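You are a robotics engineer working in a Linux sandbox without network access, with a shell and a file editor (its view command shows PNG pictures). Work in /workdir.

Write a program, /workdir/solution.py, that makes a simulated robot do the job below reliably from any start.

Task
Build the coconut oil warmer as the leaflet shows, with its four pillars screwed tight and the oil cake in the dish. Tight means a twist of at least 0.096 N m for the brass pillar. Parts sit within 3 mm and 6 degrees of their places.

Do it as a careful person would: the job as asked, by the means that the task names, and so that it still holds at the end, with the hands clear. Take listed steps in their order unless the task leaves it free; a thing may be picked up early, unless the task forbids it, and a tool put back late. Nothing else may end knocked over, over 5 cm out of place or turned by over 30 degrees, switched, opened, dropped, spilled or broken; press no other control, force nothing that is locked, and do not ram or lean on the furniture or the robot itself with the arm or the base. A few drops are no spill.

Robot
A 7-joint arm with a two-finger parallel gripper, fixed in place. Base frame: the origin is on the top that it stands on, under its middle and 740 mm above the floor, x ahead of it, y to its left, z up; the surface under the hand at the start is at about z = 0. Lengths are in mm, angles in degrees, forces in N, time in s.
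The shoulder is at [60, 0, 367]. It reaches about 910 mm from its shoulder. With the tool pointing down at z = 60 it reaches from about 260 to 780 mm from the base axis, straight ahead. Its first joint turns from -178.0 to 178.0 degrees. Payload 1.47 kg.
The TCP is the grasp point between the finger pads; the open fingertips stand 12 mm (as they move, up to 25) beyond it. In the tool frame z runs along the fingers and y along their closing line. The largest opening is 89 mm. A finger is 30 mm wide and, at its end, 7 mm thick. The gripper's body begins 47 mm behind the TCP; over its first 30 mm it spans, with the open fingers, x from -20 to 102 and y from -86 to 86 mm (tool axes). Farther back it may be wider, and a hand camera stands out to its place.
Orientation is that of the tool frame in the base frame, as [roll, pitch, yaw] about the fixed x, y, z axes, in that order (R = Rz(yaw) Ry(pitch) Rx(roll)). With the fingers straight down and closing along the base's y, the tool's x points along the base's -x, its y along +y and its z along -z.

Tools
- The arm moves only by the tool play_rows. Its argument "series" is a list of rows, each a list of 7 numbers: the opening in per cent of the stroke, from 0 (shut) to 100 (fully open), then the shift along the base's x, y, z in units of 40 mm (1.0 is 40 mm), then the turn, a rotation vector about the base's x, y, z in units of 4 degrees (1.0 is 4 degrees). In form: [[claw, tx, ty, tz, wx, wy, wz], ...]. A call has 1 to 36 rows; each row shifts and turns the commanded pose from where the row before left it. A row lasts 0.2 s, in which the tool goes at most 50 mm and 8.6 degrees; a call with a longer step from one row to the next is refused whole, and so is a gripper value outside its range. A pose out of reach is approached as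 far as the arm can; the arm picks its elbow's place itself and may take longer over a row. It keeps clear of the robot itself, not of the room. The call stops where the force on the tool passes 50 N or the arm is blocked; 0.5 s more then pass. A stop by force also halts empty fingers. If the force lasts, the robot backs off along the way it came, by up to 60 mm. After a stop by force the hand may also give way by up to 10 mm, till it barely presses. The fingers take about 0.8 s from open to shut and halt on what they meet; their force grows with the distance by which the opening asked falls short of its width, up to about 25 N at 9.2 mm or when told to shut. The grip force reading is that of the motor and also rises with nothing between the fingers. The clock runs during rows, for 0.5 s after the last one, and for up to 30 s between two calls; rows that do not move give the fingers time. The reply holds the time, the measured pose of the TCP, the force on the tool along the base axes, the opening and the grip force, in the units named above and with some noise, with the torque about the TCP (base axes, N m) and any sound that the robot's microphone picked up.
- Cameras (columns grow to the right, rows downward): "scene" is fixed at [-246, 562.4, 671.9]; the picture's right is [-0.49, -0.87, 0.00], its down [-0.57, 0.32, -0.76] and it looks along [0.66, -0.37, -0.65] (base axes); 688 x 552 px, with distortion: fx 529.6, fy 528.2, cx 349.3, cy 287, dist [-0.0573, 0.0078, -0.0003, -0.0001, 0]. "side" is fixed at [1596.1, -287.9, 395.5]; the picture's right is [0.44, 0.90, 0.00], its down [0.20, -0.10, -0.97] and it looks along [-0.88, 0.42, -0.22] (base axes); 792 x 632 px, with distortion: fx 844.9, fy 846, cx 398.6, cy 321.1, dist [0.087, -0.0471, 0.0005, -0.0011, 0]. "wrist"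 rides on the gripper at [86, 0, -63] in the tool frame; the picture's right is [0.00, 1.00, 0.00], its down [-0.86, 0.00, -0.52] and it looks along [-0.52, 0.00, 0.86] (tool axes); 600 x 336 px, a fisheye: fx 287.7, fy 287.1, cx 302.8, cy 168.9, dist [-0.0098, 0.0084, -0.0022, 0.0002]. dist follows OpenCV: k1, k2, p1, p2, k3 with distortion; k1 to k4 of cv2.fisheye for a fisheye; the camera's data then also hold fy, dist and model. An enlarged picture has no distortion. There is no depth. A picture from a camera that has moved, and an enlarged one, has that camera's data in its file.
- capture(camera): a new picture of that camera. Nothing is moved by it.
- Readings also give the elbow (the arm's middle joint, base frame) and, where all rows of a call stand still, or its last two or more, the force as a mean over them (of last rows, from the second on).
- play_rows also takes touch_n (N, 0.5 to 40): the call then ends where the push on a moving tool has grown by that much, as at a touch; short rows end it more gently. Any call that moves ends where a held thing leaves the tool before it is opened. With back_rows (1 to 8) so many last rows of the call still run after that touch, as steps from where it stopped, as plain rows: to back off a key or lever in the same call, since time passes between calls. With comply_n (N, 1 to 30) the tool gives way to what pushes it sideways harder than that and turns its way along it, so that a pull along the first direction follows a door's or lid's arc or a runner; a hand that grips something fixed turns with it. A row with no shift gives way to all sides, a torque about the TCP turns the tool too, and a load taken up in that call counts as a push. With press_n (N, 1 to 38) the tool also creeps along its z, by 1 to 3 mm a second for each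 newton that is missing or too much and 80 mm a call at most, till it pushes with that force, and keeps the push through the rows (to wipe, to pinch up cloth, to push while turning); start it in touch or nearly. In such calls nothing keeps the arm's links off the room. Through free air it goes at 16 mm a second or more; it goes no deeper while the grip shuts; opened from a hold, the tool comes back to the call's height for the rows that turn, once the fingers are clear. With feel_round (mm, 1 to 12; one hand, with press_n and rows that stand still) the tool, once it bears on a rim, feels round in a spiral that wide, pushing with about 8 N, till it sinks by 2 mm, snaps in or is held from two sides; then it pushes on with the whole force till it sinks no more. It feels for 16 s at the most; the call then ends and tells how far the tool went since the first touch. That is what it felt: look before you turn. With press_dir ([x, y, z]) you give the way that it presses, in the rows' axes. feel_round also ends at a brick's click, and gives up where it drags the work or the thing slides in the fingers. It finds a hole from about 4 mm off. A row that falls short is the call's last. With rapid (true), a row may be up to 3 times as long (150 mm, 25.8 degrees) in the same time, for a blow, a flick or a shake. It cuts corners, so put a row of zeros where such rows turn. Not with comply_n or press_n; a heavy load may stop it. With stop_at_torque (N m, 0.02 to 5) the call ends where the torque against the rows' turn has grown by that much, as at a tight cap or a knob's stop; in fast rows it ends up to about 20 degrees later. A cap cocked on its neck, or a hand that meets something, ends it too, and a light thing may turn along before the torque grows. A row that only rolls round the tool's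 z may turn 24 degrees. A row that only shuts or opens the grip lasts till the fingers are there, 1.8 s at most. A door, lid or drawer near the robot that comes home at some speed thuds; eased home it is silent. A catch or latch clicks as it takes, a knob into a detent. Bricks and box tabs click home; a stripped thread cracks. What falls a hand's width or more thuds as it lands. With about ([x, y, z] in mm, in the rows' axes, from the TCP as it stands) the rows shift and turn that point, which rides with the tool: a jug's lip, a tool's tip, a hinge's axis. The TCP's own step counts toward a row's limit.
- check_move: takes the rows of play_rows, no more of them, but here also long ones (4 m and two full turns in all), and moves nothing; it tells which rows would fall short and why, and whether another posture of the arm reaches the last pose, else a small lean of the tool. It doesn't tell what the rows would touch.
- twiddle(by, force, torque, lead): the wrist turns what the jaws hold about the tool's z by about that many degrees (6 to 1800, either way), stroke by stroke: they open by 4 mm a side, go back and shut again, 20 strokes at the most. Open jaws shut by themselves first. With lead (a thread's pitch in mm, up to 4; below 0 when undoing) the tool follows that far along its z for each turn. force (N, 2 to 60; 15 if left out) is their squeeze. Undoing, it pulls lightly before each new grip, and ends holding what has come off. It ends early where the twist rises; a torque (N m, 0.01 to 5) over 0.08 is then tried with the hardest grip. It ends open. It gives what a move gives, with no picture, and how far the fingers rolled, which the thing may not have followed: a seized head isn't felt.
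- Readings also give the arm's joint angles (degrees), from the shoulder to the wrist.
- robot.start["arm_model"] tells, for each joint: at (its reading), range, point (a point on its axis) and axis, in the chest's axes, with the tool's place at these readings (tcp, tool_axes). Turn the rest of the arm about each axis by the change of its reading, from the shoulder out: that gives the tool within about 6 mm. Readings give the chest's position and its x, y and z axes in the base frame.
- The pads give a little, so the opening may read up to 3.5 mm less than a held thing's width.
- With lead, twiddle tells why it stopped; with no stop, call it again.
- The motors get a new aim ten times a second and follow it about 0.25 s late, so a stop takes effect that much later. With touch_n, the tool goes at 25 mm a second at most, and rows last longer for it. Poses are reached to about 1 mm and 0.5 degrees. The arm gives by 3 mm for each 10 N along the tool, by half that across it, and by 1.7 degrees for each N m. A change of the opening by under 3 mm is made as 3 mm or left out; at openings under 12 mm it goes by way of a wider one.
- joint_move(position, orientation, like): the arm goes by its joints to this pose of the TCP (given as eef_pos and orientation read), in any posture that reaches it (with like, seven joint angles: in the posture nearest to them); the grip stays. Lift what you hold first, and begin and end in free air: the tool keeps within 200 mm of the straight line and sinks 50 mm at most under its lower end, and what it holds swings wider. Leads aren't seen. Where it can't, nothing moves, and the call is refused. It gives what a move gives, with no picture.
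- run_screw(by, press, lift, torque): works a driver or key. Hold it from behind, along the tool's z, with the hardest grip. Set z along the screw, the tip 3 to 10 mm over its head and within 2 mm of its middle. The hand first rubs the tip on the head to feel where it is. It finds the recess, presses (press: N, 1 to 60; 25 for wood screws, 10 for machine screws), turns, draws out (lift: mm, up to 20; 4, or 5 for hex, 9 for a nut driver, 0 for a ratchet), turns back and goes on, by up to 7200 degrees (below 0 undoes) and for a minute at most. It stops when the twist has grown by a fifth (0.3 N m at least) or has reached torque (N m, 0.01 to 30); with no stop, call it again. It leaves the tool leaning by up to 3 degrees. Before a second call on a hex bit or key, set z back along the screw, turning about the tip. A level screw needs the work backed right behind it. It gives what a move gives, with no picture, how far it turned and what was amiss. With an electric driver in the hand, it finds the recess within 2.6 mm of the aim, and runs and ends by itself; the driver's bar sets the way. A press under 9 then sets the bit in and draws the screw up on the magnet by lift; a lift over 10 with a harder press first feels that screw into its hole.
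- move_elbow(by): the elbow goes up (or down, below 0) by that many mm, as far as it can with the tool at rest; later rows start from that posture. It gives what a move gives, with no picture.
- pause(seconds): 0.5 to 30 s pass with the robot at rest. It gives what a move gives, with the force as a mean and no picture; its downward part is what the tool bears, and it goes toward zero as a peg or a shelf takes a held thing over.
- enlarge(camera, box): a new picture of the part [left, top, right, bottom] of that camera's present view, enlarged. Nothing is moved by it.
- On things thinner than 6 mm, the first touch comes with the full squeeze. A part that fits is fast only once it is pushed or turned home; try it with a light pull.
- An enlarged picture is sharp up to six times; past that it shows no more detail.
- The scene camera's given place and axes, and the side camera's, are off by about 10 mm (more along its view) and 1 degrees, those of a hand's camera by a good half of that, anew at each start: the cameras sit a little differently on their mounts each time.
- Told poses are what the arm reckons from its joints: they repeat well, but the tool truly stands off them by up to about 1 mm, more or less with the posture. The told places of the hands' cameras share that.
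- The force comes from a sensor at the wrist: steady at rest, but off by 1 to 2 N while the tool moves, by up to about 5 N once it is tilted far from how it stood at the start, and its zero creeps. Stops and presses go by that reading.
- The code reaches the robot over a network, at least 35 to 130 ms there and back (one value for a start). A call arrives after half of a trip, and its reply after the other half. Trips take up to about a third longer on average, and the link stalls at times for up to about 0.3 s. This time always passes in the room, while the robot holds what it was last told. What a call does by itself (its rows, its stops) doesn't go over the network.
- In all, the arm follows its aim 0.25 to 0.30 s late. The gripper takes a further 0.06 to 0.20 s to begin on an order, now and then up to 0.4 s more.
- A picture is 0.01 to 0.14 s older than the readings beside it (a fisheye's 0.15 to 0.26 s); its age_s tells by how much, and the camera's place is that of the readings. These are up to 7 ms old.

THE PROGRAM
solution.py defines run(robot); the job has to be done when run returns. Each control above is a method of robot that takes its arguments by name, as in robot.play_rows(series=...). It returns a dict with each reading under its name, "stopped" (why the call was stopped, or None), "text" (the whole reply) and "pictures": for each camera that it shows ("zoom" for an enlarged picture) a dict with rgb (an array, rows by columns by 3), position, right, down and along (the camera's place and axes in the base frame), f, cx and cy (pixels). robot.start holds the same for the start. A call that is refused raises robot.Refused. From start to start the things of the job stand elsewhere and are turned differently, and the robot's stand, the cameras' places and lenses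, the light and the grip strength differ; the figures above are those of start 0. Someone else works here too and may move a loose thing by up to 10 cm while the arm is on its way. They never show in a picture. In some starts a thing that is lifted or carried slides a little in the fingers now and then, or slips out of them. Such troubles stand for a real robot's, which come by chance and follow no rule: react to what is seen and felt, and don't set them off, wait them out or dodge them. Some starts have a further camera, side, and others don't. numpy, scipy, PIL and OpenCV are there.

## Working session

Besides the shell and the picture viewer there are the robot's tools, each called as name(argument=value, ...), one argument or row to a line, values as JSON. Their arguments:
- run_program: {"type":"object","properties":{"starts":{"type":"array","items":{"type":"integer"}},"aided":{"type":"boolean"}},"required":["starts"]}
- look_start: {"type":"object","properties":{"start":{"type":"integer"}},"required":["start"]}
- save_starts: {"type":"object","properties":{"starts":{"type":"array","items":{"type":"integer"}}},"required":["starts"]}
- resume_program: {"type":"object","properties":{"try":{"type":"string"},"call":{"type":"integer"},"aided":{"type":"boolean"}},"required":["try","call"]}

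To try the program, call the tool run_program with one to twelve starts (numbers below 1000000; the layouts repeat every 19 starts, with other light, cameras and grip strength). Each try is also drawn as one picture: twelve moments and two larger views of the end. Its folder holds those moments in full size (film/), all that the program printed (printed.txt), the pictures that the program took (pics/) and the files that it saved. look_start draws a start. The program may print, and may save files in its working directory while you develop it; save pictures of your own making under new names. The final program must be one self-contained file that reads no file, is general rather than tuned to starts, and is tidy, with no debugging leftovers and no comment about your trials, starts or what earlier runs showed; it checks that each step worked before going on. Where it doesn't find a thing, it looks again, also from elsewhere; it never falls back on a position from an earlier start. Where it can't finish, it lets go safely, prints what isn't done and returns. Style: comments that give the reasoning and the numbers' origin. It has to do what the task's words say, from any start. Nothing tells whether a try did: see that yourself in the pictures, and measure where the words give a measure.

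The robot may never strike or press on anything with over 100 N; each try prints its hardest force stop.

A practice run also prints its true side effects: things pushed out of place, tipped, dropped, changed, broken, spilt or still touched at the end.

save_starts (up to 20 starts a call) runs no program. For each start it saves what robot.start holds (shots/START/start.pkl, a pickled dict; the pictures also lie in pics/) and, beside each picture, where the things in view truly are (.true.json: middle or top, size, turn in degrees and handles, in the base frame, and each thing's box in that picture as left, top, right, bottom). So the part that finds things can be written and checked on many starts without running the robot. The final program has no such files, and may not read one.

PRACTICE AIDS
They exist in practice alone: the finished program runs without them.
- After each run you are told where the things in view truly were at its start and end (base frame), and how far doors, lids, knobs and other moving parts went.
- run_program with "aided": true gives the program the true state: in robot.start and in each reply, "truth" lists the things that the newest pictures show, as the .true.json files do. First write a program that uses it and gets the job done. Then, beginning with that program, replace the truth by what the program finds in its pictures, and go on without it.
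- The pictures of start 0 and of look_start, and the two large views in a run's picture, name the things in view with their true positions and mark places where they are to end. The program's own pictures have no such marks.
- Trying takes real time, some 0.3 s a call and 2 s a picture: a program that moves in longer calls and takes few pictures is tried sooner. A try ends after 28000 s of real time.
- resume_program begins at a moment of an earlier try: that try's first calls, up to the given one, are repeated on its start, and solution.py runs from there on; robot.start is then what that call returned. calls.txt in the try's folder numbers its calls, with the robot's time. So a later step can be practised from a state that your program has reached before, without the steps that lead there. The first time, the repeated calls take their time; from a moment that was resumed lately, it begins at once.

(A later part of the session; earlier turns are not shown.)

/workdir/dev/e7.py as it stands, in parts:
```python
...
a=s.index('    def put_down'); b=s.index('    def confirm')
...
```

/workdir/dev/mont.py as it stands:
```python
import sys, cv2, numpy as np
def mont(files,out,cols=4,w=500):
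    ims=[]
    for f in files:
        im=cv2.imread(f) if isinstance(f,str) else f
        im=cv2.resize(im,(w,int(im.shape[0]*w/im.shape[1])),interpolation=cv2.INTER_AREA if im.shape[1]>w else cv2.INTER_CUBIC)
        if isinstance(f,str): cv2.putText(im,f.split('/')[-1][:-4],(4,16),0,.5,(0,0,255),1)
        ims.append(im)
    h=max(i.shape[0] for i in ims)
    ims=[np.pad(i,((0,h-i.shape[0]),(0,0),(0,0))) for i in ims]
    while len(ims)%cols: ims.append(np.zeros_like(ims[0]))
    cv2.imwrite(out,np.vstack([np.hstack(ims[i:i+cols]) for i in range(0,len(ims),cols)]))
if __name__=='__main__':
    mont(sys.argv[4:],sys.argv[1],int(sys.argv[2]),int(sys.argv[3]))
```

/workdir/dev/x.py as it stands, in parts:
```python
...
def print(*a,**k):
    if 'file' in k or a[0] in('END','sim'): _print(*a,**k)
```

run_program(
  starts=[0,2,4,6,7,9,11,13,15,16,18,19],
  aided=true,
)

```text
start 0: the program did not end by itself; ended at 470 s after 322 calls; force stops 0; side effects: none; picture: runs/028_start0/film.png
truly, at the start (base frame, mm): slate base middle [425.0, 219.0, 23.0], turned -92.0 degrees; candle cup middle [275.0, 182.0, 7.0], turned 93.0 degrees; tealight middle [553.0, 68.0, 9.0], turned 138.0 degrees; glass chimney middle [842.0, 289.0, 28.0], turned 140.0 degrees; top plate middle [632.0, 302.0, 16.0], turned 3.0 degrees; teal dish middle [268.0, -6.0, 21.0], turned 129.0 degrees; coconut oil cake middle [43.0, 372.0, 9.0], turned -141.0 degrees; teal lid middle [707.0, 434.0, 15.0], turned -36.0 degrees; round brush middle [180.0, 341.0, 69.0], turned 19.0 degrees; oil dipper middle [233.0, 359.0, 63.0], turned 19.0 degrees; brass pillar middle [144.0, 270.0, 50.0], turned 19.0 degrees; brass pillar middle [197.0, 288.0, 50.0], turned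 19.0 degrees; brass pillar middle [251.0, 306.0, 50.0], turned 19.0 degrees; brass pillar middle [127.0, 323.0, 50.0], turned 19.0 degrees; plate rest middle [632.0, 302.0, 6.0], turned 3.0 degrees; leaflet middle [336.0, 528.0, 133.0], turned 2.0 degrees
truly, at the end (base frame, mm): slate base middle [425.0, 219.0, 23.0], turned -92.0 degrees; candle cup middle [275.0, 182.0, 7.0], turned 93.0 degrees; tealight middle [553.0, 68.0, 9.0], turned 138.0 degrees; glass chimney middle [842.0, 289.0, 28.0], turned 140.0 degrees; top plate middle [632.0, 302.0, 16.0], turned 3.0 degrees; teal dish middle [268.0, -6.0, 21.0], turned 129.0 degrees; coconut oil cake middle [43.0, 372.0, 9.0], turned -141.0 degrees; teal lid middle [707.0, 434.0, 15.0], turned -36.0 degrees; round brush middle [180.0, 341.0, 69.0], turned 19.0 degrees; oil dipper middle [233.0, 359.0, 63.0], turned 19.0 degrees; brass pillar middle [146.0, 270.0, 50.0], turned 17.0 degrees; brass pillar middle [197.0, 288.0, 50.0], turned 19.0 degrees; brass pillar middle [251.0, 306.0, 50.0], turned 19.0 degrees; brass pillar middle [126.0, 323.0, 50.0], turned 19.0 degrees

start 2: the program ran to its end; ended at 7948 s after 4333 calls; force stops 12, the hardest at 59 N; side effects: none; picture: runs/028_start2/film.png
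truly, at the start (base frame, mm): slate base middle [433.0, 284.0, 23.0], turned 73.0 degrees; candle cup middle [283.0, 296.0, 7.0], turned 178.0 degrees; tealight middle [437.0, 77.0, 9.0], turned -176.0 degrees; glass chimney middle [47.0, 314.0, 28.0], turned -177.0 degrees; top plate middle [220.0, 59.0, 16.0], turned -179.0 degrees; teal dish middle [845.0, 174.0, 21.0], turned -46.0 degrees; coconut oil cake middle [690.0, 6.0, 9.0], turned 54.0 degrees; teal lid middle [178.0, 281.0, 15.0], turned -149.0 degrees; round brush middle [666.0, 211.0, 69.0], turned 159.0 degrees; oil dipper middle [613.0, 231.0, 63.0], turned 159.0 degrees; brass pillar middle [738.0, 244.0, 50.0], turned 159.0 degrees; brass pillar middle [686.0, 264.0, 50.0], turned 159.0 degrees; brass pillar middle [633.0, 284.0, 50.0], turned 159.0 degrees; brass pillar middle [718.0, 191.0, 50.0], turned 159.0 degrees; leaflet middle [463.0, -145.0, 133.0], turned 177.0 degrees; plate rest middle [220.0, 59.0, 6.0], turned -179.0 degrees
truly, at the end (base frame, mm): slate base middle [433.0, 284.0, 23.0], turned 73.0 degrees; candle cup middle [426.0, 257.0, 27.0], turned -43.0 degrees; tealight middle [426.0, 257.0, 35.0], turned -115.0 degrees; glass chimney middle [425.0, 256.0, 48.0], turned 146.0 degrees; top plate middle [425.0, 257.0, 102.0], turned -107.0 degrees; teal dish middle [425.0, 257.0, 117.0], turned 70.0 degrees; coconut oil cake middle [425.0, 258.0, 119.0], turned 96.0 degrees; teal lid middle [425.0, 257.0, 147.0], turned 143.0 degrees; round brush middle [626.0, 254.0, 29.0], turned -156.0 degrees; oil dipper middle [579.0, 240.0, 9.0], turned 180.0 degrees; brass pillar middle [737.0, 243.0, 50.0], turned 171.0 degrees; brass pillar middle [482.0, 288.0, 65.0],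 turned 163.0 degrees; brass pillar middle [456.0, 200.0, 65.0], turned 143.0 degrees; brass pillar middle [368.0, 226.0, 65.0], turned -36.0 degrees; leaflet middle [463.0, -145.0, 133.0], turned 177.0 degrees
FAIL pillar a move was stopped: stopped in row 5: the force on the too pillar:521 cup:478 tealight:155 plate:94 dish:96 cake:91 lid:213 FAIL dipper a move was stopped: stopped in row 4: the force on the too
sim 7947.5 real 10791 elbow [143. 165. 127.  46.]

start 4: the simulator could not run this start; take another

start 6: the simulator could not run this start; take another

start 7: the simulator could not run this start; take another

start 9: the program ran to its end; ended at 5424 s after 2895 calls; force stops 7, the hardest at 50 N; side effects: none; picture: runs/028_start9/film.png
truly, at the start (base frame, mm): slate base middle [426.0, 304.0, 23.0], turned 84.0 degrees; candle cup middle [339.0, 134.0, 7.0], turned -50.0 degrees; tealight middle [28.0, 331.0, 9.0], turned 3.0 degrees; glass chimney middle [262.0, 330.0, 28.0], turned 94.0 degrees; top plate middle [211.0, 149.0, 16.0], turned 147.0 degrees; teal dish middle [752.0, 170.0, 21.0], turned -152.0 degrees; coconut oil cake middle [616.0, 338.0, 9.0], turned -24.0 degrees; teal lid middle [342.0, 29.0, 15.0], turned 83.0 degrees; round brush middle [486.0, 44.0, 69.0], turned -180.0 degrees; oil dipper middle [430.0, 43.0, 63.0], turned -180.0 degrees; brass pillar middle [542.0, 100.0, 50.0], turned -180.0 degrees; brass pillar middle [486.0, 100.0, 50.0], turned -180.0 degrees; brass pillar middle [430.0, 99.0, 50.0], turned -180.0 degrees; brass pillar middle [542.0, 44.0, 50.0], turned -180.0 degrees; leaflet middle [365.0, -124.0, 133.0], turned -180.0 degrees; parts block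 middle [486.0, 72.0, 11.0], turned -180.0 degrees
truly, at the end (base frame, mm): slate base middle [426.0, 304.0, 23.0], turned 84.0 degrees; candle cup middle [423.0, 275.0, 27.0], turned -70.0 degrees; tealight middle [422.0, 276.0, 35.0], turned -151.0 degrees; glass chimney middle [423.0, 276.0, 48.0], turned 19.0 degrees; top plate middle [321.0, 190.0, 18.0], turned 126.0 degrees; teal dish middle [752.0, 170.0, 21.0], turned -152.0 degrees; coconut oil cake middle [616.0, 338.0, 9.0], turned -24.0 degrees; teal lid middle [342.0, 29.0, 15.0], turned 83.0 degrees; round brush middle [488.0, -18.0, 60.0], turned -179.0 degrees; oil dipper middle [430.0, 43.0, 63.0], turned -180.0 degrees; brass pillar middle [382.0, 326.0, 65.0], turned -148.0 degrees; brass pillar middle [487.0, 68.0, 37.0], turned 177.0 degrees; brass pillar middle [464.0, 225.0, 65.0], turned 134.0 degrees; brass pillar middle [372.0, 235.0, 65.0], turned -154.0 degrees; parts block middle [486.0, 72.0, 11.0], turned -180.0 degrees; leaflet middle [365.0, -124.0, 133.0], turned -180.0 degrees
pillar:285 FAIL pillar a move was stopped: stopped in row 5: the force on the too pillar:329 cup:89 tealight:122 chimney:91 FAIL plate the hand has no way to the plate
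sim 5423.6 real 7980 elbow [143. 173.  68.  43.]

start 11: the simulator could not run this start; take another

start 13: the program ran to its end; ended at 5383 s after 2975 calls; force stops 4, the hardest at 75 N; side effects: none; picture: runs/028_start13/film.png
truly, at the start (base frame, mm): slate base middle [376.0, 354.0, 23.0], turned 96.0 degrees; candle cup middle [157.0, 316.0, 7.0], turned -70.0 degrees; tealight middle [175.0, 392.0, 9.0], turned 58.0 degrees; glass chimney middle [276.0, 543.0, 28.0], turned 1.0 degrees; top plate middle [189.0, 196.0, 16.0], turned 170.0 degrees; teal dish middle [573.0, 199.0, 21.0], turned -127.0 degrees; coconut oil cake middle [784.0, 235.0, 9.0], turned -111.0 degrees; teal lid middle [-4.0, 330.0, 15.0], turned -153.0 degrees; round brush middle [652.0, 291.0, 69.0], turned 176.0 degrees; oil dipper middle [596.0, 294.0, 63.0], turned 176.0 degrees; brass pillar middle [712.0, 343.0, 50.0], turned 176.0 degrees; brass pillar middle [656.0, 347.0, 50.0], turned 176.0 degrees; brass pillar middle [600.0, 350.0, 50.0], turned 176.0 degrees; brass pillar middle [708.0, 287.0, 50.0], turned 176.0 degrees; parts block middle [654.0, 319.0, 11.0], turned 176.0 degrees; leaflet middle [383.0, -42.0, 133.0], turned 174.0 degrees
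truly, at the end (base frame, mm): slate base middle [377.0, 354.0, 23.0], turned 96.0 degrees; candle cup middle [380.0, 326.0, 27.0], turned -145.0 degrees; tealight middle [381.0, 327.0, 35.0], turned 173.0 degrees; glass chimney middle [380.0, 326.0, 48.0], turned -53.0 degrees; top plate middle [240.0, 209.0, 14.0], turned 154.0 degrees; teal dish middle [573.0, 199.0, 21.0], turned -127.0 degrees; coconut oil cake middle [784.0, 235.0, 9.0], turned -111.0 degrees; teal lid middle [-4.0, 330.0, 15.0], turned -153.0 degrees; round brush middle [652.0, 291.0, 69.0], turned 176.0 degrees; oil dipper middle [596.0, 294.0, 63.0], turned 176.0 degrees; brass pillar middle [329.0, 367.0, 65.0], turned 133.0 degrees; brass pillar middle [421.0, 376.0, 65.0], turned 177.0 degrees; brass pillar middle [430.0, 285.0, 65.0], turned 158.0 degrees; brass pillar middle [709.0, 288.0, 50.0], turned 168.0 degrees; leaflet middle [383.0, -42.0, 133.0], turned 174.0 degrees
pillar:219 pillar:186 pillar:263 FAIL pillar a move was stopped: stopped in row 17: the arm was blocked cup:186 tealight:342 chimney:98 FAIL plate the hand has no way to the plate
sim 5382.3 real 7671 elbow [122.  76.  61. 130.]

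start 15: the simulator could not run this start; take another

start 16: the program did not end by itself; ended at 4332 s after 2414 calls; force stops 0; side effects: none; picture: runs/028_start16/film.png
truly, at the start (base frame, mm): slate base middle [511.0, 126.0, 23.0], turned 95.0 degrees; candle cup middle [337.0, 188.0, 7.0], turned 116.0 degrees; tealight middle [528.0, -45.0, 9.0], turned -83.0 degrees; glass chimney middle [204.0, 271.0, 28.0], turned -70.0 degrees; top plate middle [326.0, -23.0, 16.0], turned 158.0 degrees; teal dish middle [775.0, -108.0, 21.0], turned -15.0 degrees; coconut oil cake middle [629.0, 334.0, 9.0], turned 159.0 degrees; teal lid middle [173.0, -66.0, 15.0], turned 170.0 degrees; round brush middle [714.0, 103.0, 69.0], turned 180.0 degrees; oil dipper middle [658.0, 103.0, 63.0], turned 180.0 degrees; brass pillar middle [770.0, 158.0, 50.0], turned 180.0 degrees; brass pillar middle [714.0, 159.0, 50.0], turned 180.0 degrees; brass pillar middle [658.0, 159.0, 50.0], turned 180.0 degrees; brass pillar middle [770.0, 102.0, 50.0], turned 180.0 degrees; plate rest middle [326.0, -23.0, 6.0], turned 158.0 degrees; parts block middle [714.0, 131.0, 11.0], turned 180.0 degrees
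truly, at the end (base frame, mm): slate base middle [511.0, 126.0, 23.0], turned 95.0 degrees; candle cup middle [337.0, 188.0, 7.0], turned 116.0 degrees; tealight middle [528.0, -45.0, 9.0], turned -83.0 degrees; glass chimney middle [204.0, 271.0, 28.0], turned -70.0 degrees; top plate middle [326.0, -23.0, 16.0], turned 158.0 degrees; teal dish middle [775.0, -108.0, 21.0], turned -15.0 degrees; coconut oil cake middle [629.0, 334.0, 9.0], turned 159.0 degrees; teal lid middle [173.0, -66.0, 15.0], turned 170.0 degrees; round brush middle [714.0, 103.0, 69.0], turned 180.0 degrees; oil dipper middle [658.0, 103.0, 63.0], turned 180.0 degrees; brass pillar middle [771.0, 157.0, 50.0], turned 179.0 degrees; brass pillar middle [714.0, 159.0, 50.0], turned 180.0 degrees; brass pillar middle [658.0, 159.0, 50.0], turned 180.0 degrees; brass pillar middle [770.0, 102.0, 50.0], turned 180.0 degrees

start 18: the program did not end by itself; ended at 843 s after 561 calls; force stops 1, the hardest at 54 N; side effects: none; picture: runs/028_start18/film.png
truly, at the start (base frame, mm): slate base middle [465.0, 282.0, 23.0], turned 179.0 degrees; candle cup middle [457.0, 151.0, 7.0], turned 157.0 degrees; tealight middle [276.0, 372.0, 9.0], turned 139.0 degrees; glass chimney middle [442.0, 486.0, 28.0], turned -155.0 degrees; top plate middle [215.0, 239.0, 16.0], turned 179.0 degrees; teal dish middle [722.0, 501.0, 21.0], turned -78.0 degrees; coconut oil cake middle [679.0, 5.0, 9.0], turned -31.0 degrees; teal lid middle [330.0, 478.0, 15.0], turned 140.0 degrees; round brush middle [699.0, 258.0, 69.0], turned -163.0 degrees; oil dipper middle [646.0, 241.0, 63.0], turned -163.0 degrees; brass pillar middle [736.0, 327.0, 50.0], turned -163.0 degrees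; brass pillar middle [683.0, 311.0, 50.0], turned -163.0 degrees; brass pillar middle [629.0, 295.0, 50.0], turned -163.0 degrees; brass pillar middle [753.0, 274.0, 50.0], turned -163.0 degrees; leaflet middle [405.0, -25.0, 133.0], turned 178.0 degrees
truly, at the end (base frame, mm): slate base middle [465.0, 282.0, 23.0], turned 179.0 degrees; candle cup middle [457.0, 151.0, 7.0], turned 157.0 degrees; tealight middle [276.0, 372.0, 9.0], turned 139.0 degrees; glass chimney middle [442.0, 486.0, 28.0], turned -155.0 degrees; top plate middle [215.0, 239.0, 16.0], turned 179.0 degrees; teal dish middle [722.0, 501.0, 21.0], turned -78.0 degrees; coconut oil cake middle [679.0, 5.0, 9.0], turned -31.0 degrees; teal lid middle [330.0, 478.0, 15.0], turned 140.0 degrees; round brush middle [699.0, 258.0, 69.0], turned -163.0 degrees; oil dipper middle [646.0, 241.0, 63.0], turned -163.0 degrees; brass pillar middle [733.0, 335.0, 50.0], turned 171.0 degrees; brass pillar middle [683.0, 311.0, 50.0], turned -163.0 degrees; brass pillar middle [629.0, 295.0, 50.0], turned -163.0 degrees; brass pillar middle [753.0, 274.0, 50.0], turned -163.0 degrees

start 19: the program ran to its end; ended at 8132 s after 4517 calls; force stops 0; side effects: none; picture: runs/028_start19/film.png
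truly, at the start (base frame, mm): slate base middle [425.0, 219.0, 23.0], turned -92.0 degrees; candle cup middle [275.0, 182.0, 7.0], turned 93.0 degrees; tealight middle [553.0, 68.0, 9.0], turned 138.0 degrees; glass chimney middle [842.0, 289.0, 28.0], turned 140.0 degrees; top plate middle [632.0, 302.0, 16.0], turned 3.0 degrees; teal dish middle [268.0, -6.0, 21.0], turned 129.0 degrees; coconut oil cake middle [43.0, 372.0, 9.0], turned -141.0 degrees; teal lid middle [707.0, 434.0, 15.0], turned -36.0 degrees; round brush middle [180.0, 341.0, 69.0], turned 19.0 degrees; oil dipper middle [233.0, 359.0, 63.0], turned 19.0 degrees; brass pillar middle [144.0, 270.0, 50.0], turned 19.0 degrees; brass pillar middle [197.0, 288.0, 50.0], turned 19.0 degrees; brass pillar middle [251.0, 306.0, 50.0], turned 19.0 degrees; brass pillar middle [127.0, 323.0, 50.0], turned 19.0 degrees; leaflet middle [336.0, 528.0, 133.0], turned 2.0 degrees; plate rest middle [632.0, 302.0, 6.0], turned 3.0 degrees
truly, at the end (base frame, mm): slate base middle [425.0, 218.0, 23.0], turned -92.0 degrees; candle cup middle [425.0, 247.0, 27.0], turned 52.0 degrees; tealight middle [425.0, 247.0, 35.0], turned 134.0 degrees; glass chimney middle [426.0, 247.0, 48.0], turned -75.0 degrees; top plate middle [426.0, 247.0, 102.0], turned -2.0 degrees; teal dish middle [427.0, 247.0, 117.0], turned 165.0 degrees; coconut oil cake middle [426.0, 247.0, 119.0], turned -18.0 degrees; teal lid middle [426.0, 247.0, 147.0], turned 13.0 degrees; round brush middle [456.0, 137.0, 84.0], turned 94.0 degrees; oil dipper middle [389.0, 140.0, 78.0], turned -15.0 degrees; brass pillar middle [470.0, 199.0, 65.0], turned -86.0 degrees; brass pillar middle [378.0, 202.0, 65.0], turned -69.0 degrees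; brass pillar middle [382.0, 294.0, 65.0], turned 93.0 degrees; brass pillar middle [127.0, 322.0, 50.0], turned 46.0 degrees; plate rest middle [622.0, 281.0, 6.0], turned 1.0 degrees; parts block middle [188.0, 314.0, 11.0], turned 18.0 degrees
pillar:425 FAIL pillar the pillar is nowhere to be seen cup:83 tealight:168 chimney:2769 plate:95 dish:56 cake:323 lid:298 dipper:84 brush:657
sim 8130.2 real 11639 elbow [124. 471. 105.  39.]
```

```bash
cd /workdir/runs; ls -d 028*; for s in 0 16 18; do echo == $s; ls 028_start$s; cat 028_start$s/printed.txt | tail -5; tail -n 6 028_start$s/log.txt | cut -c1-220; done; free -g
```

```text
028_start0
028_start11
028_start13
028_start15
028_start16
028_start18
028_start19
028_start2
028_start4
028_start6
028_start7
028_start9
== 0
calls.txt
exam.pkl
film
film.png
log.txt
pics
printed.txt
solution.py
states.pkl
 436.9 #304 examine pillar X10 [849. 301.] 0.20:[838. 285.   9.]L90 0.18:[841. 294.  16.]L80 0.17:[841. 269.  44.]L0 (54s)
 436.9 #304 spot_fallen pillar not found (55s)
 451.1 #308 spot_fallen pillar not found (1s)
 454.9 #312 spot_fallen pillar not found (1s)
 459.2    #315 ELBOW play_rows -107 [ 17. -31. -38. 131. -23.  64.  19.] [ 413. -202.  400.]
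 464.9 #318 spot_fallen pillar not found (3s)
== 16
calls.txt
exam.pkl
film
film.png
log.txt
pics
printed.txt
solution.py
states.pkl
4278.8    #2385 fit plate 0.82 d [0.04 0.12 0.  ] rot [0. 0. 0.] at [325.7 -22.7  12. ] 
4293.9 #2396 examine pillar X86 [304. -81.] 0.00:[309. -75.  21.]L90 0.00:[308. -76.  29.]L90 0.00:[322. -79.  29.]L90 (33s)
4293.9 #2396 spot_fallen pillar not found (33s)
4313.4 #2404 spot_fallen pillar not found (0s)
4318.6    #2407 ELBOW play_rows 111 [ 56. -32.  39. 131.  24.  64. -20.] [-38. 395. 400.]
4325.4 #2410 spot_fallen pillar not found (1s)
== 18
calls.txt
exam.pkl
film
film.png
log.txt
pics
printed.txt
solution.py
states.pkl
 789.4 #523 spot_fallen pillar not found (0s)
 793.1 #527 spot_fallen pillar not found (0s)
 805.2    #537 fit chimney 0.96 d [-0.19 -0.49  0.  ] rot [0. 0. 0.] at [440.7 484.3   0. ] 
 805.2    #538 fit lid 0.99 d [-0.19 -0.48  0.  ] rot [0. 0. 0.] at [328.5 476.3   0. ] 
 823.5 #553 examine pillar X16 [407. 482.] 0.24:[443. 501.  50.]L10 0.21:[438. 502.  44.]L0 0.15:[426. 476.  45.]L15 (39s)
 823.5 #553 spot_fallen pillar not found (39s)
               total        used        free      shared  buff/cache   available
Mem:               3           0           3           0           0           3
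Swap:              0           0           0
```

```bash
cd /workdir/runs; for s in 0 16 18; do echo == $s; grep -A9 DROP 028_start$s/log.txt | head -11| cut -c1-220; done; ls -la 028_start*/fits.pkl; cat 028_start0/calls.txt | tail -2; cat 028_start4/printed.txt
```

```text
== 0
  94.5 DROP pillar 32.0 [143. 270. 105.] 0.0
  94.5 #71 try_travel TROUBLE a move was stopped: the held thing left the tool
  96.1    #73 ELBOW play_rows 89 [ 45. -40.  24. 154.  18.  64. -77.] [146. 270. 293.]
  98.9 #73 recover [283.  73. 293.  60.   1.   0.] w0.0 g19.1 e89 (4s)
 122.1 #95 examine pillar X0 [135. 234.] 0.41:[145. 270.  66.]L0 0.39:[145. 270.  66.]L180 0.38:[145. 270.  66.]L180 (36s)
 146.5 #110 examine pillar X1 [144. 270.] 0.39:[145. 270.  63.]L0 0.36:[145. 270.  66.]L180 0.35:[145. 270.  63.]L180 (35s)
 164.2    #119 fit plate 0.95 d [ 0.13 -0.35  0.  ] rot [0.   0.   0.01] at [631.6 302.6  12. ] 
 164.2    #120 fit lid 0.99 d [ 0.14 -0.18  0.  ] rot [0. 0. 0.] at [706.1 434.    0. ] 
 182.9 #135 examine pillar X2 [627. 366.] 0.00:[631. 366.  20.]L90 0.00:[621. 367.  16.]L90 0.00:[613. 360.  29.]L90 (56s)
 195.9    #140 fit cup 0.97 d [ 0.56 -0.05  0.  ] rot [0. 0. 0.] at [274.5 181.7   0. ] 
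== 16
  89.4 DROP pillar 32.0 [769. 157. 115.] 0.0
  89.4 #66 try_travel TROUBLE a move was stopped: the held thing left the tool
  93.9 #68 recover [720.  12. 303.  10.   5.  -0.] w0.0 g21.8 e-3 (3s)
 118.6 #91 examine pillar X0 [770. 156.] 0.35:[771. 156.  66.]L0 0.34:[771. 156.  66.]L180 0.33:[771. 156.  66.]L180 (38s)
 155.6 #114 examine pillar X1 [832. 156.] 0.25:[782. 135.  31.]L90 0.23:[783. 117.  31.]L90 0.00:[782. 115.  31.]L90 (48s)
 193.4 #137 examine pillar X2 [708. 156.] 0.31:[750. 151.  66.]L0 0.29:[750. 151.  66.]L180 0.17:[744. 146.  31.]L90 (54s)
 232.1 #160 examine pillar X3 [770. 218.] 0.29:[777. 172.  47.]L25 0.28:[751. 172.  31.]L90 0.25:[777. 173.  47.]L155 (47s)
 270.2 #184 examine pillar X4 [770.  94.] 0.23:[724. 147.  31.]L90 0.20:[744. 125.  31.]L90 0.18:[767. 146.  66.]L180 (45s)
 270.2 #184 spot_fallen pillar not found (232s)
 314.7 #211 examine pillar X5 [805. 125.] 0.42:[771. 156.  66.]L0 0.34:[771. 157.  66.]L180 0.34:[771. 156.  66.]L180 (44s)
== 18
  90.0 DROP pillar 32.0 [735. 326. 146.] 0.0
  90.0 #66 try_travel TROUBLE a move was stopped: the held thing left the tool
  91.5 #67 recover [751.  26. 255.  20.  10.   0.] w0.0 g17.3 e-13 (1s)
 115.6 #90 examine pillar X0 [735. 326.] 0.34:[734. 350.  48.]L15 0.30:[734. 328.  66.]L0 0.23:[734. 348.  48.]L165 (41s)
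 135.0    #99 fit chimney 0.98 d [0.01 0.15 0.  ] rot [0. 0. 0.] at [441.1 484.5   0. ] 
 135.0    #100 fit lid 0.98 d [-0.17  0.22  0.  ] rot [0. 0. 0.] at [328.9 476.4   0. ] 
 153.5 #115 examine pillar X1 [435. 492.] 0.18:[443. 464.  43.]L26 0.18:[441. 467.  41.]L164 0.16:[434. 471.  44.]L180 (56s)
 189.1 #138 examine pillar X2 [797. 326.] 0.22:[759. 325.  31.]L90 0.20:[744. 308.  31.]L90 0.20:[770. 323.  31.]L90 (55s)
 227.3 #162 examine pillar X3 [673. 326.] 0.33:[654. 281.  31.]L90 0.33:[639. 312.  31.]L90 0.32:[644. 278.  31.]L90 (48s)
 246.1    #171 fit dish 1.00 d [0.25 0.16 0.  ] rot [0. 0. 0.] at [721.1 500.    0. ] 
-rw-r--r-- 1 agent agent  75320307 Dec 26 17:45 028_start13/fits.pkl
-rw-r--r-- 1 agent agent 101420093 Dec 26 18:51 028_start19/fits.pkl
-rw-r--r-- 1 agent agent  92340229 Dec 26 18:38 028_start2/fits.pkl
-rw-r--r-- 1 agent agent  72553180 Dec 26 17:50 028_start9/fits.pkl
321 469.6 s pause
322 469.6 s capture
```

```bash
cd /workdir/runs; for s in 2 9 13 19; do echo == $s; grep -E "DROP|FAIL|FOUND|examine|DONE" 028_start$s/log.txt | awk '/examine/{n++; if(n>3)next} /DROP|DONE|FAIL/{if(n>3)print "   ("n" examines)"; n=0} /FOUND/{next} /DONE/{next} {print}' | cut -c1-150 | sed 's/  */ /g'; done
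```

```text
== 2
 106.8 DROP pillar 32.0 [738. 244. 122.] 0.0
 136.0 #105 examine pillar X0 [737. 244.] 0.35:[738. 244. 66.]L0 0.34:[738. 244. 66.]L180 0.33:[738. 244. 66.]L180 (40s)
 174.2 #129 examine pillar X1 [799. 244.] 0.25:[755. 230. 49.]L31 0.16:[761. 237. 31.]L90 0.14:[749. 237. 31.]L90 (55s)
 214.2 #153 examine pillar X2 [675. 244.] 0.21:[713. 243. 31.]L90 0.20:[717. 260. 31.]L90 0.00:[715. 243. 31.]L90 (45s)
 (48 examines)
2586.5 FAIL pillar a move was stopped: stopped in row 5: the force on the tool passed its limit at 50 N (the readings are from after the stop); the co
2964.7 DROP pillar 32.0 [585. 230. 146.] 0.0
2997.9 #1642 examine pillar X48 [586. 230.] 0.46:[632. 236. 31.]L90 0.44:[634. 232. 31.]L90 0.43:[632. 235. 31.]L90 (41s)
3042.2 #1665 examine pillar X49 [697. 295.] 0.62:[703. 270. 32.]L90 0.48:[708. 261. 31.]L90 0.47:[701. 269. 36.]L97 (52s)
3089.4 #1689 examine pillar X50 [648. 230.] 0.51:[632. 236. 31.]L90 0.42:[629. 242. 31.]L90 0.39:[636. 237. 31.]L90 (57s)
 (6 examines)
3519.8 DROP cup 32.0 [338. 305. 90.] 0.0
3552.8 #1902 examine cup X54 [300. 303.] 0.67:[299. 302. 10.]L179 0.66:[299. 302. 10.]L173 0.65:[299. 302. 8.]L3 (42s)
3595.1 #1923 examine cup X55 [338. 306.] 0.73:[300. 302. 10.]L179 0.67:[300. 302. 8.]L1 0.66:[299. 302. 7.]L0 (53s)
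3704.7 #1988 examine cup X56 [279. 295.] 0.72:[282. 296. 22.]L90 0.58:[283. 297. 22.]L90 0.56:[283. 297. 23.]L92 (48s)
 (6 examines)
4029.4 DROP tealight 32.0 [464. 169. 162.] 0.0
4061.9 #2195 examine tealight X60 [464. 169.] 0.85:[454. 123. 11.]L1 0.84:[454. 123. 11.]L1 0.71:[454. 123. 10.]L175 (37s)
4126.5 #2234 examine tealight X61 [454. 123.] 0.79:[467. 71. 11.]L1 0.72:[467. 71. 11.]L176 0.24:[467. 75. 20.]L108 (32s)
4303.4 DROP plate 32.0 [273. 90. 88.] 0.0
4330.8 #2353 examine plate X62 [273. 90.] 0.85:[220. 62. 16.]L0 0.81:[221. 63. 17.]L0 0.81:[221. 63. 17.]L0 (38s)
4432.8 DROP dish 32.0 [607. 121. 104.] 0.0
4467.4 #2435 examine dish X63 [607. 121.] 0.82:[635. 146. 22.]L1 0.47:[635. 148. 23.]L12 0.42:[637. 142. 28.]L16 (41s)
4563.8 DROP cake 32.0 [425. 257. 208.] 0.0
4592.4 #2514 examine cake X64 [426. 256.] 0.76:[427. 262. 119.]L0 0.59:[427. 263. 121.]L174 0.59:[428. 264. 123.]L15 (35s)
4680.5 DROP lid 6.0 [178. 283. 45.] 0.0
4707.9 #2592 examine lid X65 [177. 284.] 0.59:[178. 283. 16.]L1 0.59:[178. 283. 16.]L1 0.36:[180. 288. 14.]L180 (32s)
4735.9 #2607 examine lid X66 [239. 282.] 0.61:[177. 283. 15.]L1 0.28:[183. 287. 15.]L179 0.27:[193. 281. 27.]L50 (38s)
4767.6 #2622 examine lid X67 [115. 282.] 0.56:[177. 283. 14.]L0 0.33:[178. 283. 19.]L133 0.31:[175. 287. 14.]L180 (39s)
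 (5 examines)
4927.7 DROP dipper 32.0 [489. 351. 100.] 0.0
4959.7 #2739 examine dipper X70 [489. 351.] 0.27:[489. 352. 101.]L180 0.21:[460. 366. 53.]L90 0.17:[449. 368. 56.]L90 (44s)
5006.4 #2763 examine dipper X71 [578. 239.] 0.52:[578. 240. 8.]L86 0.42:[624. 257. 32.]L90 0.41:[624. 257. 32.]L90 (51s)
5053.8 #2787 examine dipper X72 [772. 227.] 0.25:[734. 244. 80.]L0 0.24:[718. 240. 32.]L90 0.23:[739. 204. 32.]L90 (57s)
 (60 examines)
7945.3 FAIL dipper a move was stopped: stopped in row 4: the force on the tool passed its limit at 50 N (the readings are from after the stop); the co
== 9
 90.0 DROP pillar 32.0 [390. 318. 102.] 0.0
 117.2 #92 examine pillar X0 [390. 318.] 0.64:[455. 258. 63.]L0 0.20:[443. 274. 67.]L169 0.18:[438. 281. 33.]L90 (33s)
 150.4 #113 examine pillar X1 [454. 240.] 0.68:[454. 258. 64.]L0 0.39:[456. 254. 64.]L180 0.36:[455. 256. 64.]L180 (44s)
 184.0 #134 examine pillar X2 [455. 125.] 0.19:[451. 115. 31.]L90 0.09:[452. 95. 31.]L90 0.08:[449. 89. 31.]L90 (52s)
 (4 examines)
 403.2 DROP pillar 32.0 [493. 196. 75.] 0.0
 430.2 #251 examine pillar X4 [493. 196.] 0.00:[503. 242. 23.]L90 0.00:[498. 237. 9.]L90 0.00:[504. 231. 9.]L90 (54s)
 466.0 #273 examine pillar X5 [485. -4.] 0.24:[483. -3. 39.]L108 0.21:[523. 28. 31.]L90 0.20:[448. 27. 31.]L90 (51s)
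 501.4 #294 examine pillar X6 [555. 196.] 0.00:[502. 231. 9.]L90 0.00:[501. 244. 9.]L90 0.00:[500. 240. 9.]L90 (53s)
 (64 examines)
3619.9 FAIL pillar a move was stopped: stopped in row 5: the force on the tool passed its limit at 50 N (the readings are from after the stop); the co
3833.6 DROP pillar 15.0 [372. 234. 46.] 0.0
3865.9 #2118 examine pillar X68 [352. 220.] 0.69:[372. 233. 66.]L0 0.67:[372. 233. 66.]L0 0.66:[372. 233. 67.]L0 (38s)
3904.9 #2139 examine pillar X69 [485. 125.] 0.29:[488. 70. 31.]L90 0.24:[526. 108. 31.]L90 0.18:[456. 108. 31.]L90 (47s)
3943.4 #2161 examine pillar X70 [510. 7.] 0.28:[483. -3. 40.]L108 0.28:[522. 36. 31.]L90 0.24:[470. 45. 31.]L90 (50s)
 (4 examines)
4228.5 DROP cup 32.0 [335. 179. 101.] 0.0
4255.2 #2279 examine cup X72 [336. 164.] 0.72:[335. 161. 6.]L4 0.71:[335. 161. 7.]L176 0.71:[335. 161. 6.]L4 (35s)
4354.5 DROP tealight 32.0 [322. 305. 127.] 0.0
4385.6 #2367 examine tealight X73 [323. 305.] 0.00:[339. 331. 18.]L90 0.00:[368. 360. 38.]L90 0.00:[361. 317. 38.]L90 (36s)
4413.8 #2382 examine tealight X74 [160. 278.] 0.74:[162. 278. 7.]L1 0.71:[162. 277. 6.]L178 0.70:[162. 277. 6.]L177 (48s)
4512.9 DROP chimney 32.0 [416. 280. 126.] 0.0
4545.6 #2473 examine chimney X75 [417. 280.] 0.75:[377. 313. 48.]L0 0.73:[378. 312. 47.]L1 0.70:[377. 312. 46.]L179 (39s)
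4640.9 DROP plate 32.0 [375. 259. 178.] 0.0
4672.8 #2554 examine plate X76 [396. 273.] 0.17:[426. 272. 102.]L0 0.11:[383. 240. 39.]L35 0.11:[429. 272. 102.]L180 (48s)
4724.7 #2576 examine plate X77 [375. 259.] 0.17:[426. 274. 102.]L0 0.13:[427. 273. 102.]L180 0.12:[382. 231. 31.]L17 (75s)
4771.2 #2597 examine plate X78 [437. 259.] 0.18:[440. 277. 101.]L0 0.17:[427. 277. 102.]L0 0.16:[439. 261. 79.]L0 (64s)
 (14 examines)
5404.4 FAIL plate the hand has no way to the plate
== 13
 90.0 DROP pillar 32.0 [494. 390. 113.] 0.0
 119.1 #94 examine pillar X0 [493. 390.] 0.00:[458. 355. 9.]L90 0.00:[457. 361. 9.]L90 0.00:[455. 376. 9.]L90 (41s)
 156.0 #117 examine pillar X1 [595. 383.] 0.74:[587. 385. 44.]L0 0.50:[587. 385. 44.]L180 0.49:[587. 385. 44.]L180 (49s)
 340.9 DROP pillar 32.0 [423. 377. 104.] 0.0
 368.3 #211 examine pillar X2 [423. 378.] 0.85:[471. 382. 44.]L0 0.54:[472. 381. 44.]L180 0.53:[472. 381. 44.]L180 (37s)
 564.2 DROP pillar 32.0 [430. 286. 104.] 0.0
 591.2 #311 examine pillar X3 [418. 276.] 0.63:[430. 286. 64.]L0 0.56:[432. 284. 69.]L5 0.55:[428. 288. 68.]L5 (60s)
 630.1 #335 examine pillar X4 [266. 547.] 0.16:[278. 527. 60.]L90 0.16:[282. 524. 60.]L90 0.15:[259. 548. 45.]L15 (60s)
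 663.5 #356 examine pillar X5 [492. 286.] 0.65:[430. 286. 64.]L0 0.11:[438. 279. 64.]L180 0.09:[442. 261. 30.]L72 (46s)
 (4 examines)
 857.3 DROP pillar 32.0 [708. 288. 139.] 0.0
 884.5 #451 examine pillar X7 [708. 288.] 0.46:[709. 288. 63.]L0 0.35:[709. 288. 66.]L180 0.34:[690. 324. 31.]L90 (55s)
 924.2 #475 examine pillar X8 [310. 534.] 0.17:[284. 517. 44.]L0 0.14:[283. 550. 65.]L90 0.14:[296. 549. 42.]L7 (460s)
 958.1 #500 examine pillar X9 [770. 288.] 0.33:[727. 275. 48.]L30 0.31:[723. 296. 31.]L90 0.29:[725. 321. 31.]L90 (57s)
 (70 examines)
4335.8 FAIL pillar a move was stopped: stopped in row 17: the arm was blocked (forearm on something outside); the commanded pose is now the measured o
4368.4 DROP cup 32.0 [319. 310. 120.] 0.0
4400.8 #2415 examine cup X77 [320. 310.] 0.80:[259. 301. 21.]L90 0.72:[260. 302. 21.]L90 0.59:[260. 300. 19.]L90 (38s)
4501.2 #2477 examine cup X78 [224. 466.] 0.95:[224. 464. 7.]L0 0.95:[224. 464. 7.]L0 0.88:[224. 464. 7.]L180 (36s)
4587.0 DROP tealight 32.0 [373. 331. 135.] 0.0
4620.1 #2556 examine tealight X79 [372. 332.] 0.00:[382. 327. 35.]L0 0.00:[381. 328. 35.]L0 -0.05:[382. 327. 35.]L180 (38s)
4661.9 #2579 examine tealight X80 [282. 349.] 0.70:[288. 345. 19.]L95 0.66:[289. 344. 18.]L90 0.65:[288. 345. 17.]L89 (49s)
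4778.2 #2653 examine tealight X81 [168. 462.] 0.73:[172. 463. 18.]L91 0.70:[172. 463. 17.]L91 0.62:[172. 464. 18.]L95 (34s)
 (4 examines)
4954.9 DROP chimney 6.0 [276. 543. 45.] 0.0
4989.2 #2788 examine chimney X83 [265. 553.] 0.94:[265. 551. 27.]L0 0.94:[265. 551. 27.]L0 0.89:[265. 551. 27.]L180 (47s)
5093.5 DROP plate 32.0 [239. 224. 121.] 0.0
5121.6 #2869 examine plate X84 [239. 224.] 0.86:[240. 210. 13.]L8 0.81:[240. 210. 13.]L172 0.56:[240. 211. 20.]L3 (45s)
5169.0 #2889 examine plate X85 [240. 210.] 0.86:[240. 211. 13.]L8 0.82:[240. 210. 13.]L172 0.58:[242. 211. 20.]L14 (48s)
5219.5 #2909 examine plate X86 [240. 211.] 0.89:[240. 211. 13.]L8 0.88:[240. 211. 13.]L8 0.84:[240. 210. 13.]L172 (54s)
 (6 examines)
5360.2 FAIL plate the hand has no way to the plate
== 19
 431.6 DROP pillar 32.0 [344. 304. 88.] 0.0
 458.5 #227 examine pillar X0 [344. 304.] 0.61:[310. 345. 10.]L89 0.55:[309. 346. 7.]L89 0.48:[309. 346. 14.]L95 (41s)
 494.0 #248 examine pillar X1 [305. 343.] 0.58:[310. 345. 9.]L90 0.54:[310. 345. 11.]L87 0.52:[308. 345. 13.]L94 (63s)
 533.3 #273 examine pillar X2 [819. 310.] 0.23:[835. 270. 44.]L0 0.23:[821. 284. 43.]L178 0.23:[835. 270. 44.]L180 (186s)
 (6 examines)
 885.5 DROP pillar 32.0 [126. 324. 181.] 0.0
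 905.4 #456 examine pillar X6 [125. 324.] 0.38:[126. 323. 62.]L0 0.34:[126. 323. 66.]L180 0.31:[153. 356. 31.]L90 (439s)
 929.5 #474 examine pillar X7 [187. 324.] 0.28:[170. 355. 31.]L90 0.28:[188. 361. 31.]L90 0.26:[151. 349. 31.]L90 (50s)
 971.3 #490 examine pillar X8 [ 63. 324.] 0.26:[107. 332. 66.]L0 0.25:[111. 305. 31.]L90 0.23:[107. 332. 66.]L180 (48s)
 (53 examines)
3288.8 FAIL pillar the pillar is nowhere to be seen
3329.2 DROP cup 32.0 [425. 248. 100.] 0.0
3360.6 #1813 examine cup X59 [424. 247.] 0.71:[429. 248. 30.]L5 0.70:[429. 248. 30.]L6 0.69:[429. 247. 31.]L7 (39s)
3444.4 DROP tealight 32.0 [520. 112. 94.] 0.0
3476.1 #1893 examine tealight X60 [521. 112.] 0.69:[553. 70. 9.]L0 0.67:[552. 69. 9.]L180 0.66:[553. 70. 9.]L0 (40s)
3516.9 #1915 examine tealight X61 [552. 70.] 0.68:[552. 69. 9.]L180 0.62:[553. 69. 9.]L171 0.59:[552. 69. 10.]L1 (51s)
3556.0 #1937 examine tealight X62 [583. 112.] 0.71:[552. 70. 9.]L0 0.69:[552. 69. 10.]L0 0.68:[552. 69. 9.]L180 (49s)
3647.0 DROP chimney 32.0 [639. 291. 90.] 0.0
3680.6 #2023 examine chimney X63 [647. 296.] 0.00:[602. 275. 49.]L90 0.00:[602. 275. 49.]L90 0.00:[614. 268. 49.]L90 (43s)
3725.7 #2046 examine chimney X64 [891. 107.] 0.56:[881. 110. 29.]L90 0.55:[880. 110. 30.]L90 0.55:[880. 110. 30.]L90 (58s)
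3771.9 #2070 examine chimney X65 [709. 296.] 0.00:[720. 305. 29.]L90 0.00:[719. 313. 29.]L90 0.00:[663. 264. 49.]L90 (57s)
 (49 examines)
6448.4 DROP plate 32.0 [547. 289. 111.] 0.0
6481.9 #3512 examine plate X112 [547. 288.] 0.81:[608. 267. 16.]L0 0.75:[608. 267. 17.]L180 0.28:[607. 267. 21.]L16 (42s)
6583.5 DROP dish 15.0 [425. 248. 121.] 0.0
6615.3 #3598 examine dish X113 [426. 248.] 0.88:[426. 248. 117.]L0 0.80:[426. 248. 116.]L0 0.53:[426. 249. 127.]L180 (47s)
6674.1 DROP cake 32.0 [233. 397. 153.] 0.0
6706.2 #3652 examine cake X114 [195. 403.] 0.67:[198. 403. 9.]L0 0.66:[197. 404. 9.]L180 0.64:[197. 404. 9.]L180 (37s)
6742.7 #3673 examine cake X115 [234. 397.] 0.60:[198. 403. 9.]L5 0.57:[197. 403. 9.]L180 0.55:[198. 403. 11.]L175 (45s)
6781.9 #3696 examine cake X116 [458. 440.] 0.27:[420. 470. 86.]L72 0.26:[431. 475. 100.]L90 0.20:[422. 475. 88.]L55 (54s)
 (7 examines)
7024.2 DROP lid 32.0 [555. 334. 135.] 0.0
7057.5 #3866 examine lid X121 [555. 334.] 0.38:[617. 384. 27.]L119 0.23:[606. 388. 34.]L63 0.15:[609. 372. 21.]L130 (38s)
7100.2 #3890 examine lid X122 [624. 381.] 0.60:[625. 379. 14.]L0 0.34:[621. 380. 14.]L180 0.33:[621. 379. 14.]L180 (46s)
7142.5 #3914 examine lid X123 [617. 334.] 0.55:[624. 378. 16.]L0 0.32:[623. 380. 16.]L155 0.30:[625. 379. 16.]L155 (46s)
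 (6 examines)
7357.5 DROP dipper 32.0 [386. 141. 100.] 0.0
7385.5 #4067 examine dipper X127 [386. 140.] 0.81:[367. 134. 78.]L0 0.36:[376. 138. 79.]L10 0.30:[367. 134. 78.]L180 (34s)
7473.1 DROP brush 32.0 [292. 233. 128.] 0.0
7495.8 #4146 examine brush X128 [292. 233.] 0.07:[240. 281. 26.]L72 0.04:[248. 275. 26.]L72 0.04:[248. 275. 26.]L72 (31s)
7524.0 #4161 examine brush X129 [208. 183.] 0.72:[213. 159. 8.]L90 0.67:[212. 159. 8.]L90 0.63:[205. 186. 8.]L90 (36s)
7651.2 #4245 examine brush X130 [251. 111.] 0.77:[228. 120. 8.]L90 0.72:[228. 120. 8.]L89 0.59:[201. 122. 8.]L90 (30s)
 (10 examines)
```

```bash
cd /workdir/runs; for s in 2 9 13; do echo == $s; grep -E -B2 "passed its limit|was blocked" 028_start$s/log.txt | grep -v -E "TROUBLE|^--| fit " | head -9 | cut -c1-330 | sed 's/  */ /g; s/(the readings are from after the stop)//'; grep -m1 prepare 028_start$s/log.txt | cut -c1-400; done; echo; grep -E -B2 "passed its limit|was blocked" 028_start18/log.txt | cut -c1-330
```

```text
== 2
 457.1 #311 try_travel NO WAY [566. -17. 400. 0. 31. -0.] [406. 123. 400. -0. 12. -0.] (12s)
 457.1 #311 try_travel NO WAY [566. -17. 400. 0. 31. -0.] [567. 123. 400. 0. 31. -0.] (12s)
 468.2 #314 play_rows {} eef_pos: [414.5, -243.2, 402.6] | wrist_force: [1.7, 0.7, 0.3] | width: 88.4 | stops so far: 1, the hardest at 50 N | stopped in row 4: the force on the tool passed its limit at 50 N ; the commanded pose is now the measured one
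 829.5 #545 try_travel NO WAY [566. -17. 400. 0. 31. -0.] [406. 123. 400. -0. 12. -0.] (22s)
 829.5 #545 try_travel NO WAY [566. -17. 400. 0. 31. -0.] [567. 123. 400. 0. 31. -0.] (8s)
 840.7 #548 play_rows {} eef_pos: [401.1, -250.3, 404.6] | wrist_force: [-1.6, 2.2, 0.6] | width: 88.8 | stops so far: 2, the hardest at 59 N | stopped in row 5: the force on the tool passed its limit at 59 N ; the commanded pose is now the measured one
1281.1 #781 try_travel NO WAY [566. -17. 400. -0. 31. 0.] [406. 123. 400. -0. 12. -0.] (10s)
1281.1 #781 try_travel NO WAY [566. -17. 400. -0. 31. 0.] [567. 123. 400. 0. 31. -0.] (4s)
1300.9 #785 play_rows {} eef_pos: [414.9, -243.0, 402.4] | wrist_force: [0.1, 1.3, -0.3] | width: 88.4 | stops so far: 3, the hardest at 59 N | stopped in row 4: the force on the tool passed its limit at 50 N ; the commanded pose is now the measured one
  79.8 #59 prepare {'slate': (433, 285, 73), 'plate': (219, 59, 1), 'rack': (675, 238, 159), 'cup': (282, 297, 0), 'chimney': (47, 314, 0), 'dish': (843, 174, 0), 'lid': (177, 282, 0), 'tealight': (436, 77, 0), 'cake': (689, 7, 0), 'leaflet': (471, -51, 177)} (136s)
== 9
 834.7 #502 try_travel NO WAY [567. -10. 400. -0. 31. 0.] [567. 130. 400. 0. 31. -0.] (24s)
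 851.8 #509 spot_fallen pillar not found (0s)
 856.3 #512 play_rows {} eef_pos: [436.0, -294.2, 410.1] | wrist_force: [-0.4, -0.4, 0.5] | width: 88.7 | stops so far: 1, the hardest at 50 N | stopped in row 5: the force on the tool passed its limit at 50 N ; the commanded pose is now the measured one
1316.9 #762 try_travel NO WAY [566. -10. 400. 0. 31. -0.] [567. 130. 400. 0. 31. -0.] (5s)
1335.8 #769 spot_fallen pillar not found (0s)
1349.1 #772 play_rows {} eef_pos: [435.1, -294.0, 410.1] | wrist_force: [-0.3, 1.3, 0.7] | width: 88.7 | stops so far: 2, the hardest at 50 N | stopped in row 5: the force on the tool passed its limit at 50 N ; the commanded pose is now the measured one
1842.2 #1044 try_travel NO WAY [566. -10. 400. -0. 31. 0.] [567. 130. 400. 0. 31. -0.] (4s)
1857.8 #1050 spot_fallen pillar not found (0s)
1862.8 #1053 play_rows {} eef_pos: [437.6, -294.1, 409.4] | wrist_force: [-0.6, -0.7, 0.1] | width: 88.7 | stops so far: 3, the hardest at 50 N | stopped in row 5: the force on the tool passed its limit at 50 N ; the commanded pose is now the measured one
  56.6 #45 prepare {'slate': (425, 303, 84), 'plate': (211, 148, 57), 'rack': (486, 71, -180), 'cup': (339, 133, 0), 'chimney': (261, 329, 0), 'dish': (752, 171, 0), 'lid': (342, 29, 0), 'tealight': (27, 329, 0), 'cake': (616, 337, 0), 'leaflet': (367, -30, -179)} (103s)
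== 13
1431.7 #744 spot_fallen pillar not found (106s)
1431.7 #746 ELBOW play_rows -121 [ 50. -33. -42. 130. -27. 66. 26.] [468. -20. 398.]
1431.7 #746 play_rows {} eef_pos: [468.2, -20.0, 398.3] | wrist_force: [-0.2, 0.2, -0.8] | width: 88.8 | the forearm leant on something, up to 35 N | hardest press of base, trunk or arm so far: 35 N | stops so far: 1 | stopped in row 16: the arm was blocked (forearm on something outside); the commanded pose is now the measure
2036.2 #1081 try_travel NO WAY [566. -7. 400. 0. 31. 0.] [406. 134. 400. 0. 12. -0.] (3s)
2036.2 #1081 try_travel NO WAY [566. -7. 400. 0. 31. 0.] [567. 134. 400. 0. 31. -0.] (3s)
2048.4 #1085 play_rows {} eef_pos: [454.7, -178.9, 400.4] | wrist_force: [0.0, 1.3, -0.9] | width: 88.8 | hardest press of base, trunk or arm so far: 35 N | stops so far: 2, the hardest at 50 N | stopped in row 4: the force on the tool passed its limit at 50 N ; the commanded pose is now 
2584.6 #1395 try_travel NO WAY [567. -6. 400. 0. 31. -0.] [567. 134. 400. 0. 31. -0.] (6s)
2584.6 #1397 ELBOW play_rows -119 [ 28. -33. -42. 134. -32. 53. 24.] [ 469. -162. 400.]
2599.2 #1399 play_rows {} eef_pos: [438.9, -185.5, 404.7] | wrist_force: [0.3, 0.8, -0.5] | width: 88.8 | hardest press of base, trunk or arm so far: 35 N | stops so far: 3, the hardest at 58 N | stopped in row 5: the force on the tool passed its limit at 58 N ; the commanded pose is now 
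  54.7 #45 prepare {'slate': (376, 355, 96), 'plate': (189, 197, 80), 'rack': (655, 319, 176), 'cup': (157, 318, 0), 'chimney': (277, 544, 0), 'dish': (573, 199, 0), 'lid': (-3, 332, 0), 'tealight': (175, 393, 0), 'cake': (785, 234, 0), 'leaflet': (395, 53, 174)} (103s)

 432.6 #294 spot_fallen pillar not found (1s)
 443.5 #300 spot_fallen pillar not found (0s)
 454.1    #309 play_rows {} eef_pos: [619.7, -180.6, 400.9] | wrist_force: [0.6, 0.7, -0.3] | width: 88.8 | stops so far: 1, the hardest at 54 N | stopped in row 3: the force on the tool passed its limit at 54 N (the readings are from after the stop); the commanded pose is now the measured one
 455.1 #309 try_travel TROUBLE a move was stopped: stopped in row 3: the force on the tool passed its limit at 54 N (the 
```

```bash
cd /workdir/runs; ls 028_start13/film 028_start9/film | head -30; ls 028_start13/pics | grep -E "scene|side" | head; cd ../dev; python3 - <<'EOF'
import cv2,glob
from mont import mont
fs=[sorted(glob.glob(f'/workdir/runs/028_start{s}/pics/*scene.png'))[-1] for s in (2,9,13)]+[f for s in (2,9,13,18) for f in glob.glob(f'/workdir/shots/{s}/pics/*side.png')][:3]
print(fs); mont([cv2.imread(f) for f in fs],'/workdir/v/a.png',3,600)
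EOF
```

```text
028_start13/film:
00_0s.png
01_86s.png
02_185s.png
03_522s.png
04_1031s.png
05_1414s.png
06_2152s.png
07_2936s.png
08_3812s.png
09_4336s.png
10_5063s.png
11_5383s.png

028_start9/film:
00_0s.png
01_81s.png
02_230s.png
03_553s.png
04_960s.png
05_1347s.png
06_2046s.png
07_2802s.png
08_3445s.png
09_4013s.png
10_4945s.png
11_5424s.png
000_scene.json
000_scene.png
000_side.json
000_side.png
2443_scene.json
2443_scene.png
3052_scene.json
3052_scene.png
['/workdir/runs/028_start2/pics/4425_scene.png', '/workdir/runs/028_start9/pics/2974_scene.png', '/workdir/runs/028_start13/pics/3052_scene.png', '/workdir/shots/2/pics/000_side.png', '/workdir/shots/9/pics/000_side.png', '/workdir/shots/13/pics/000_side.png']
```

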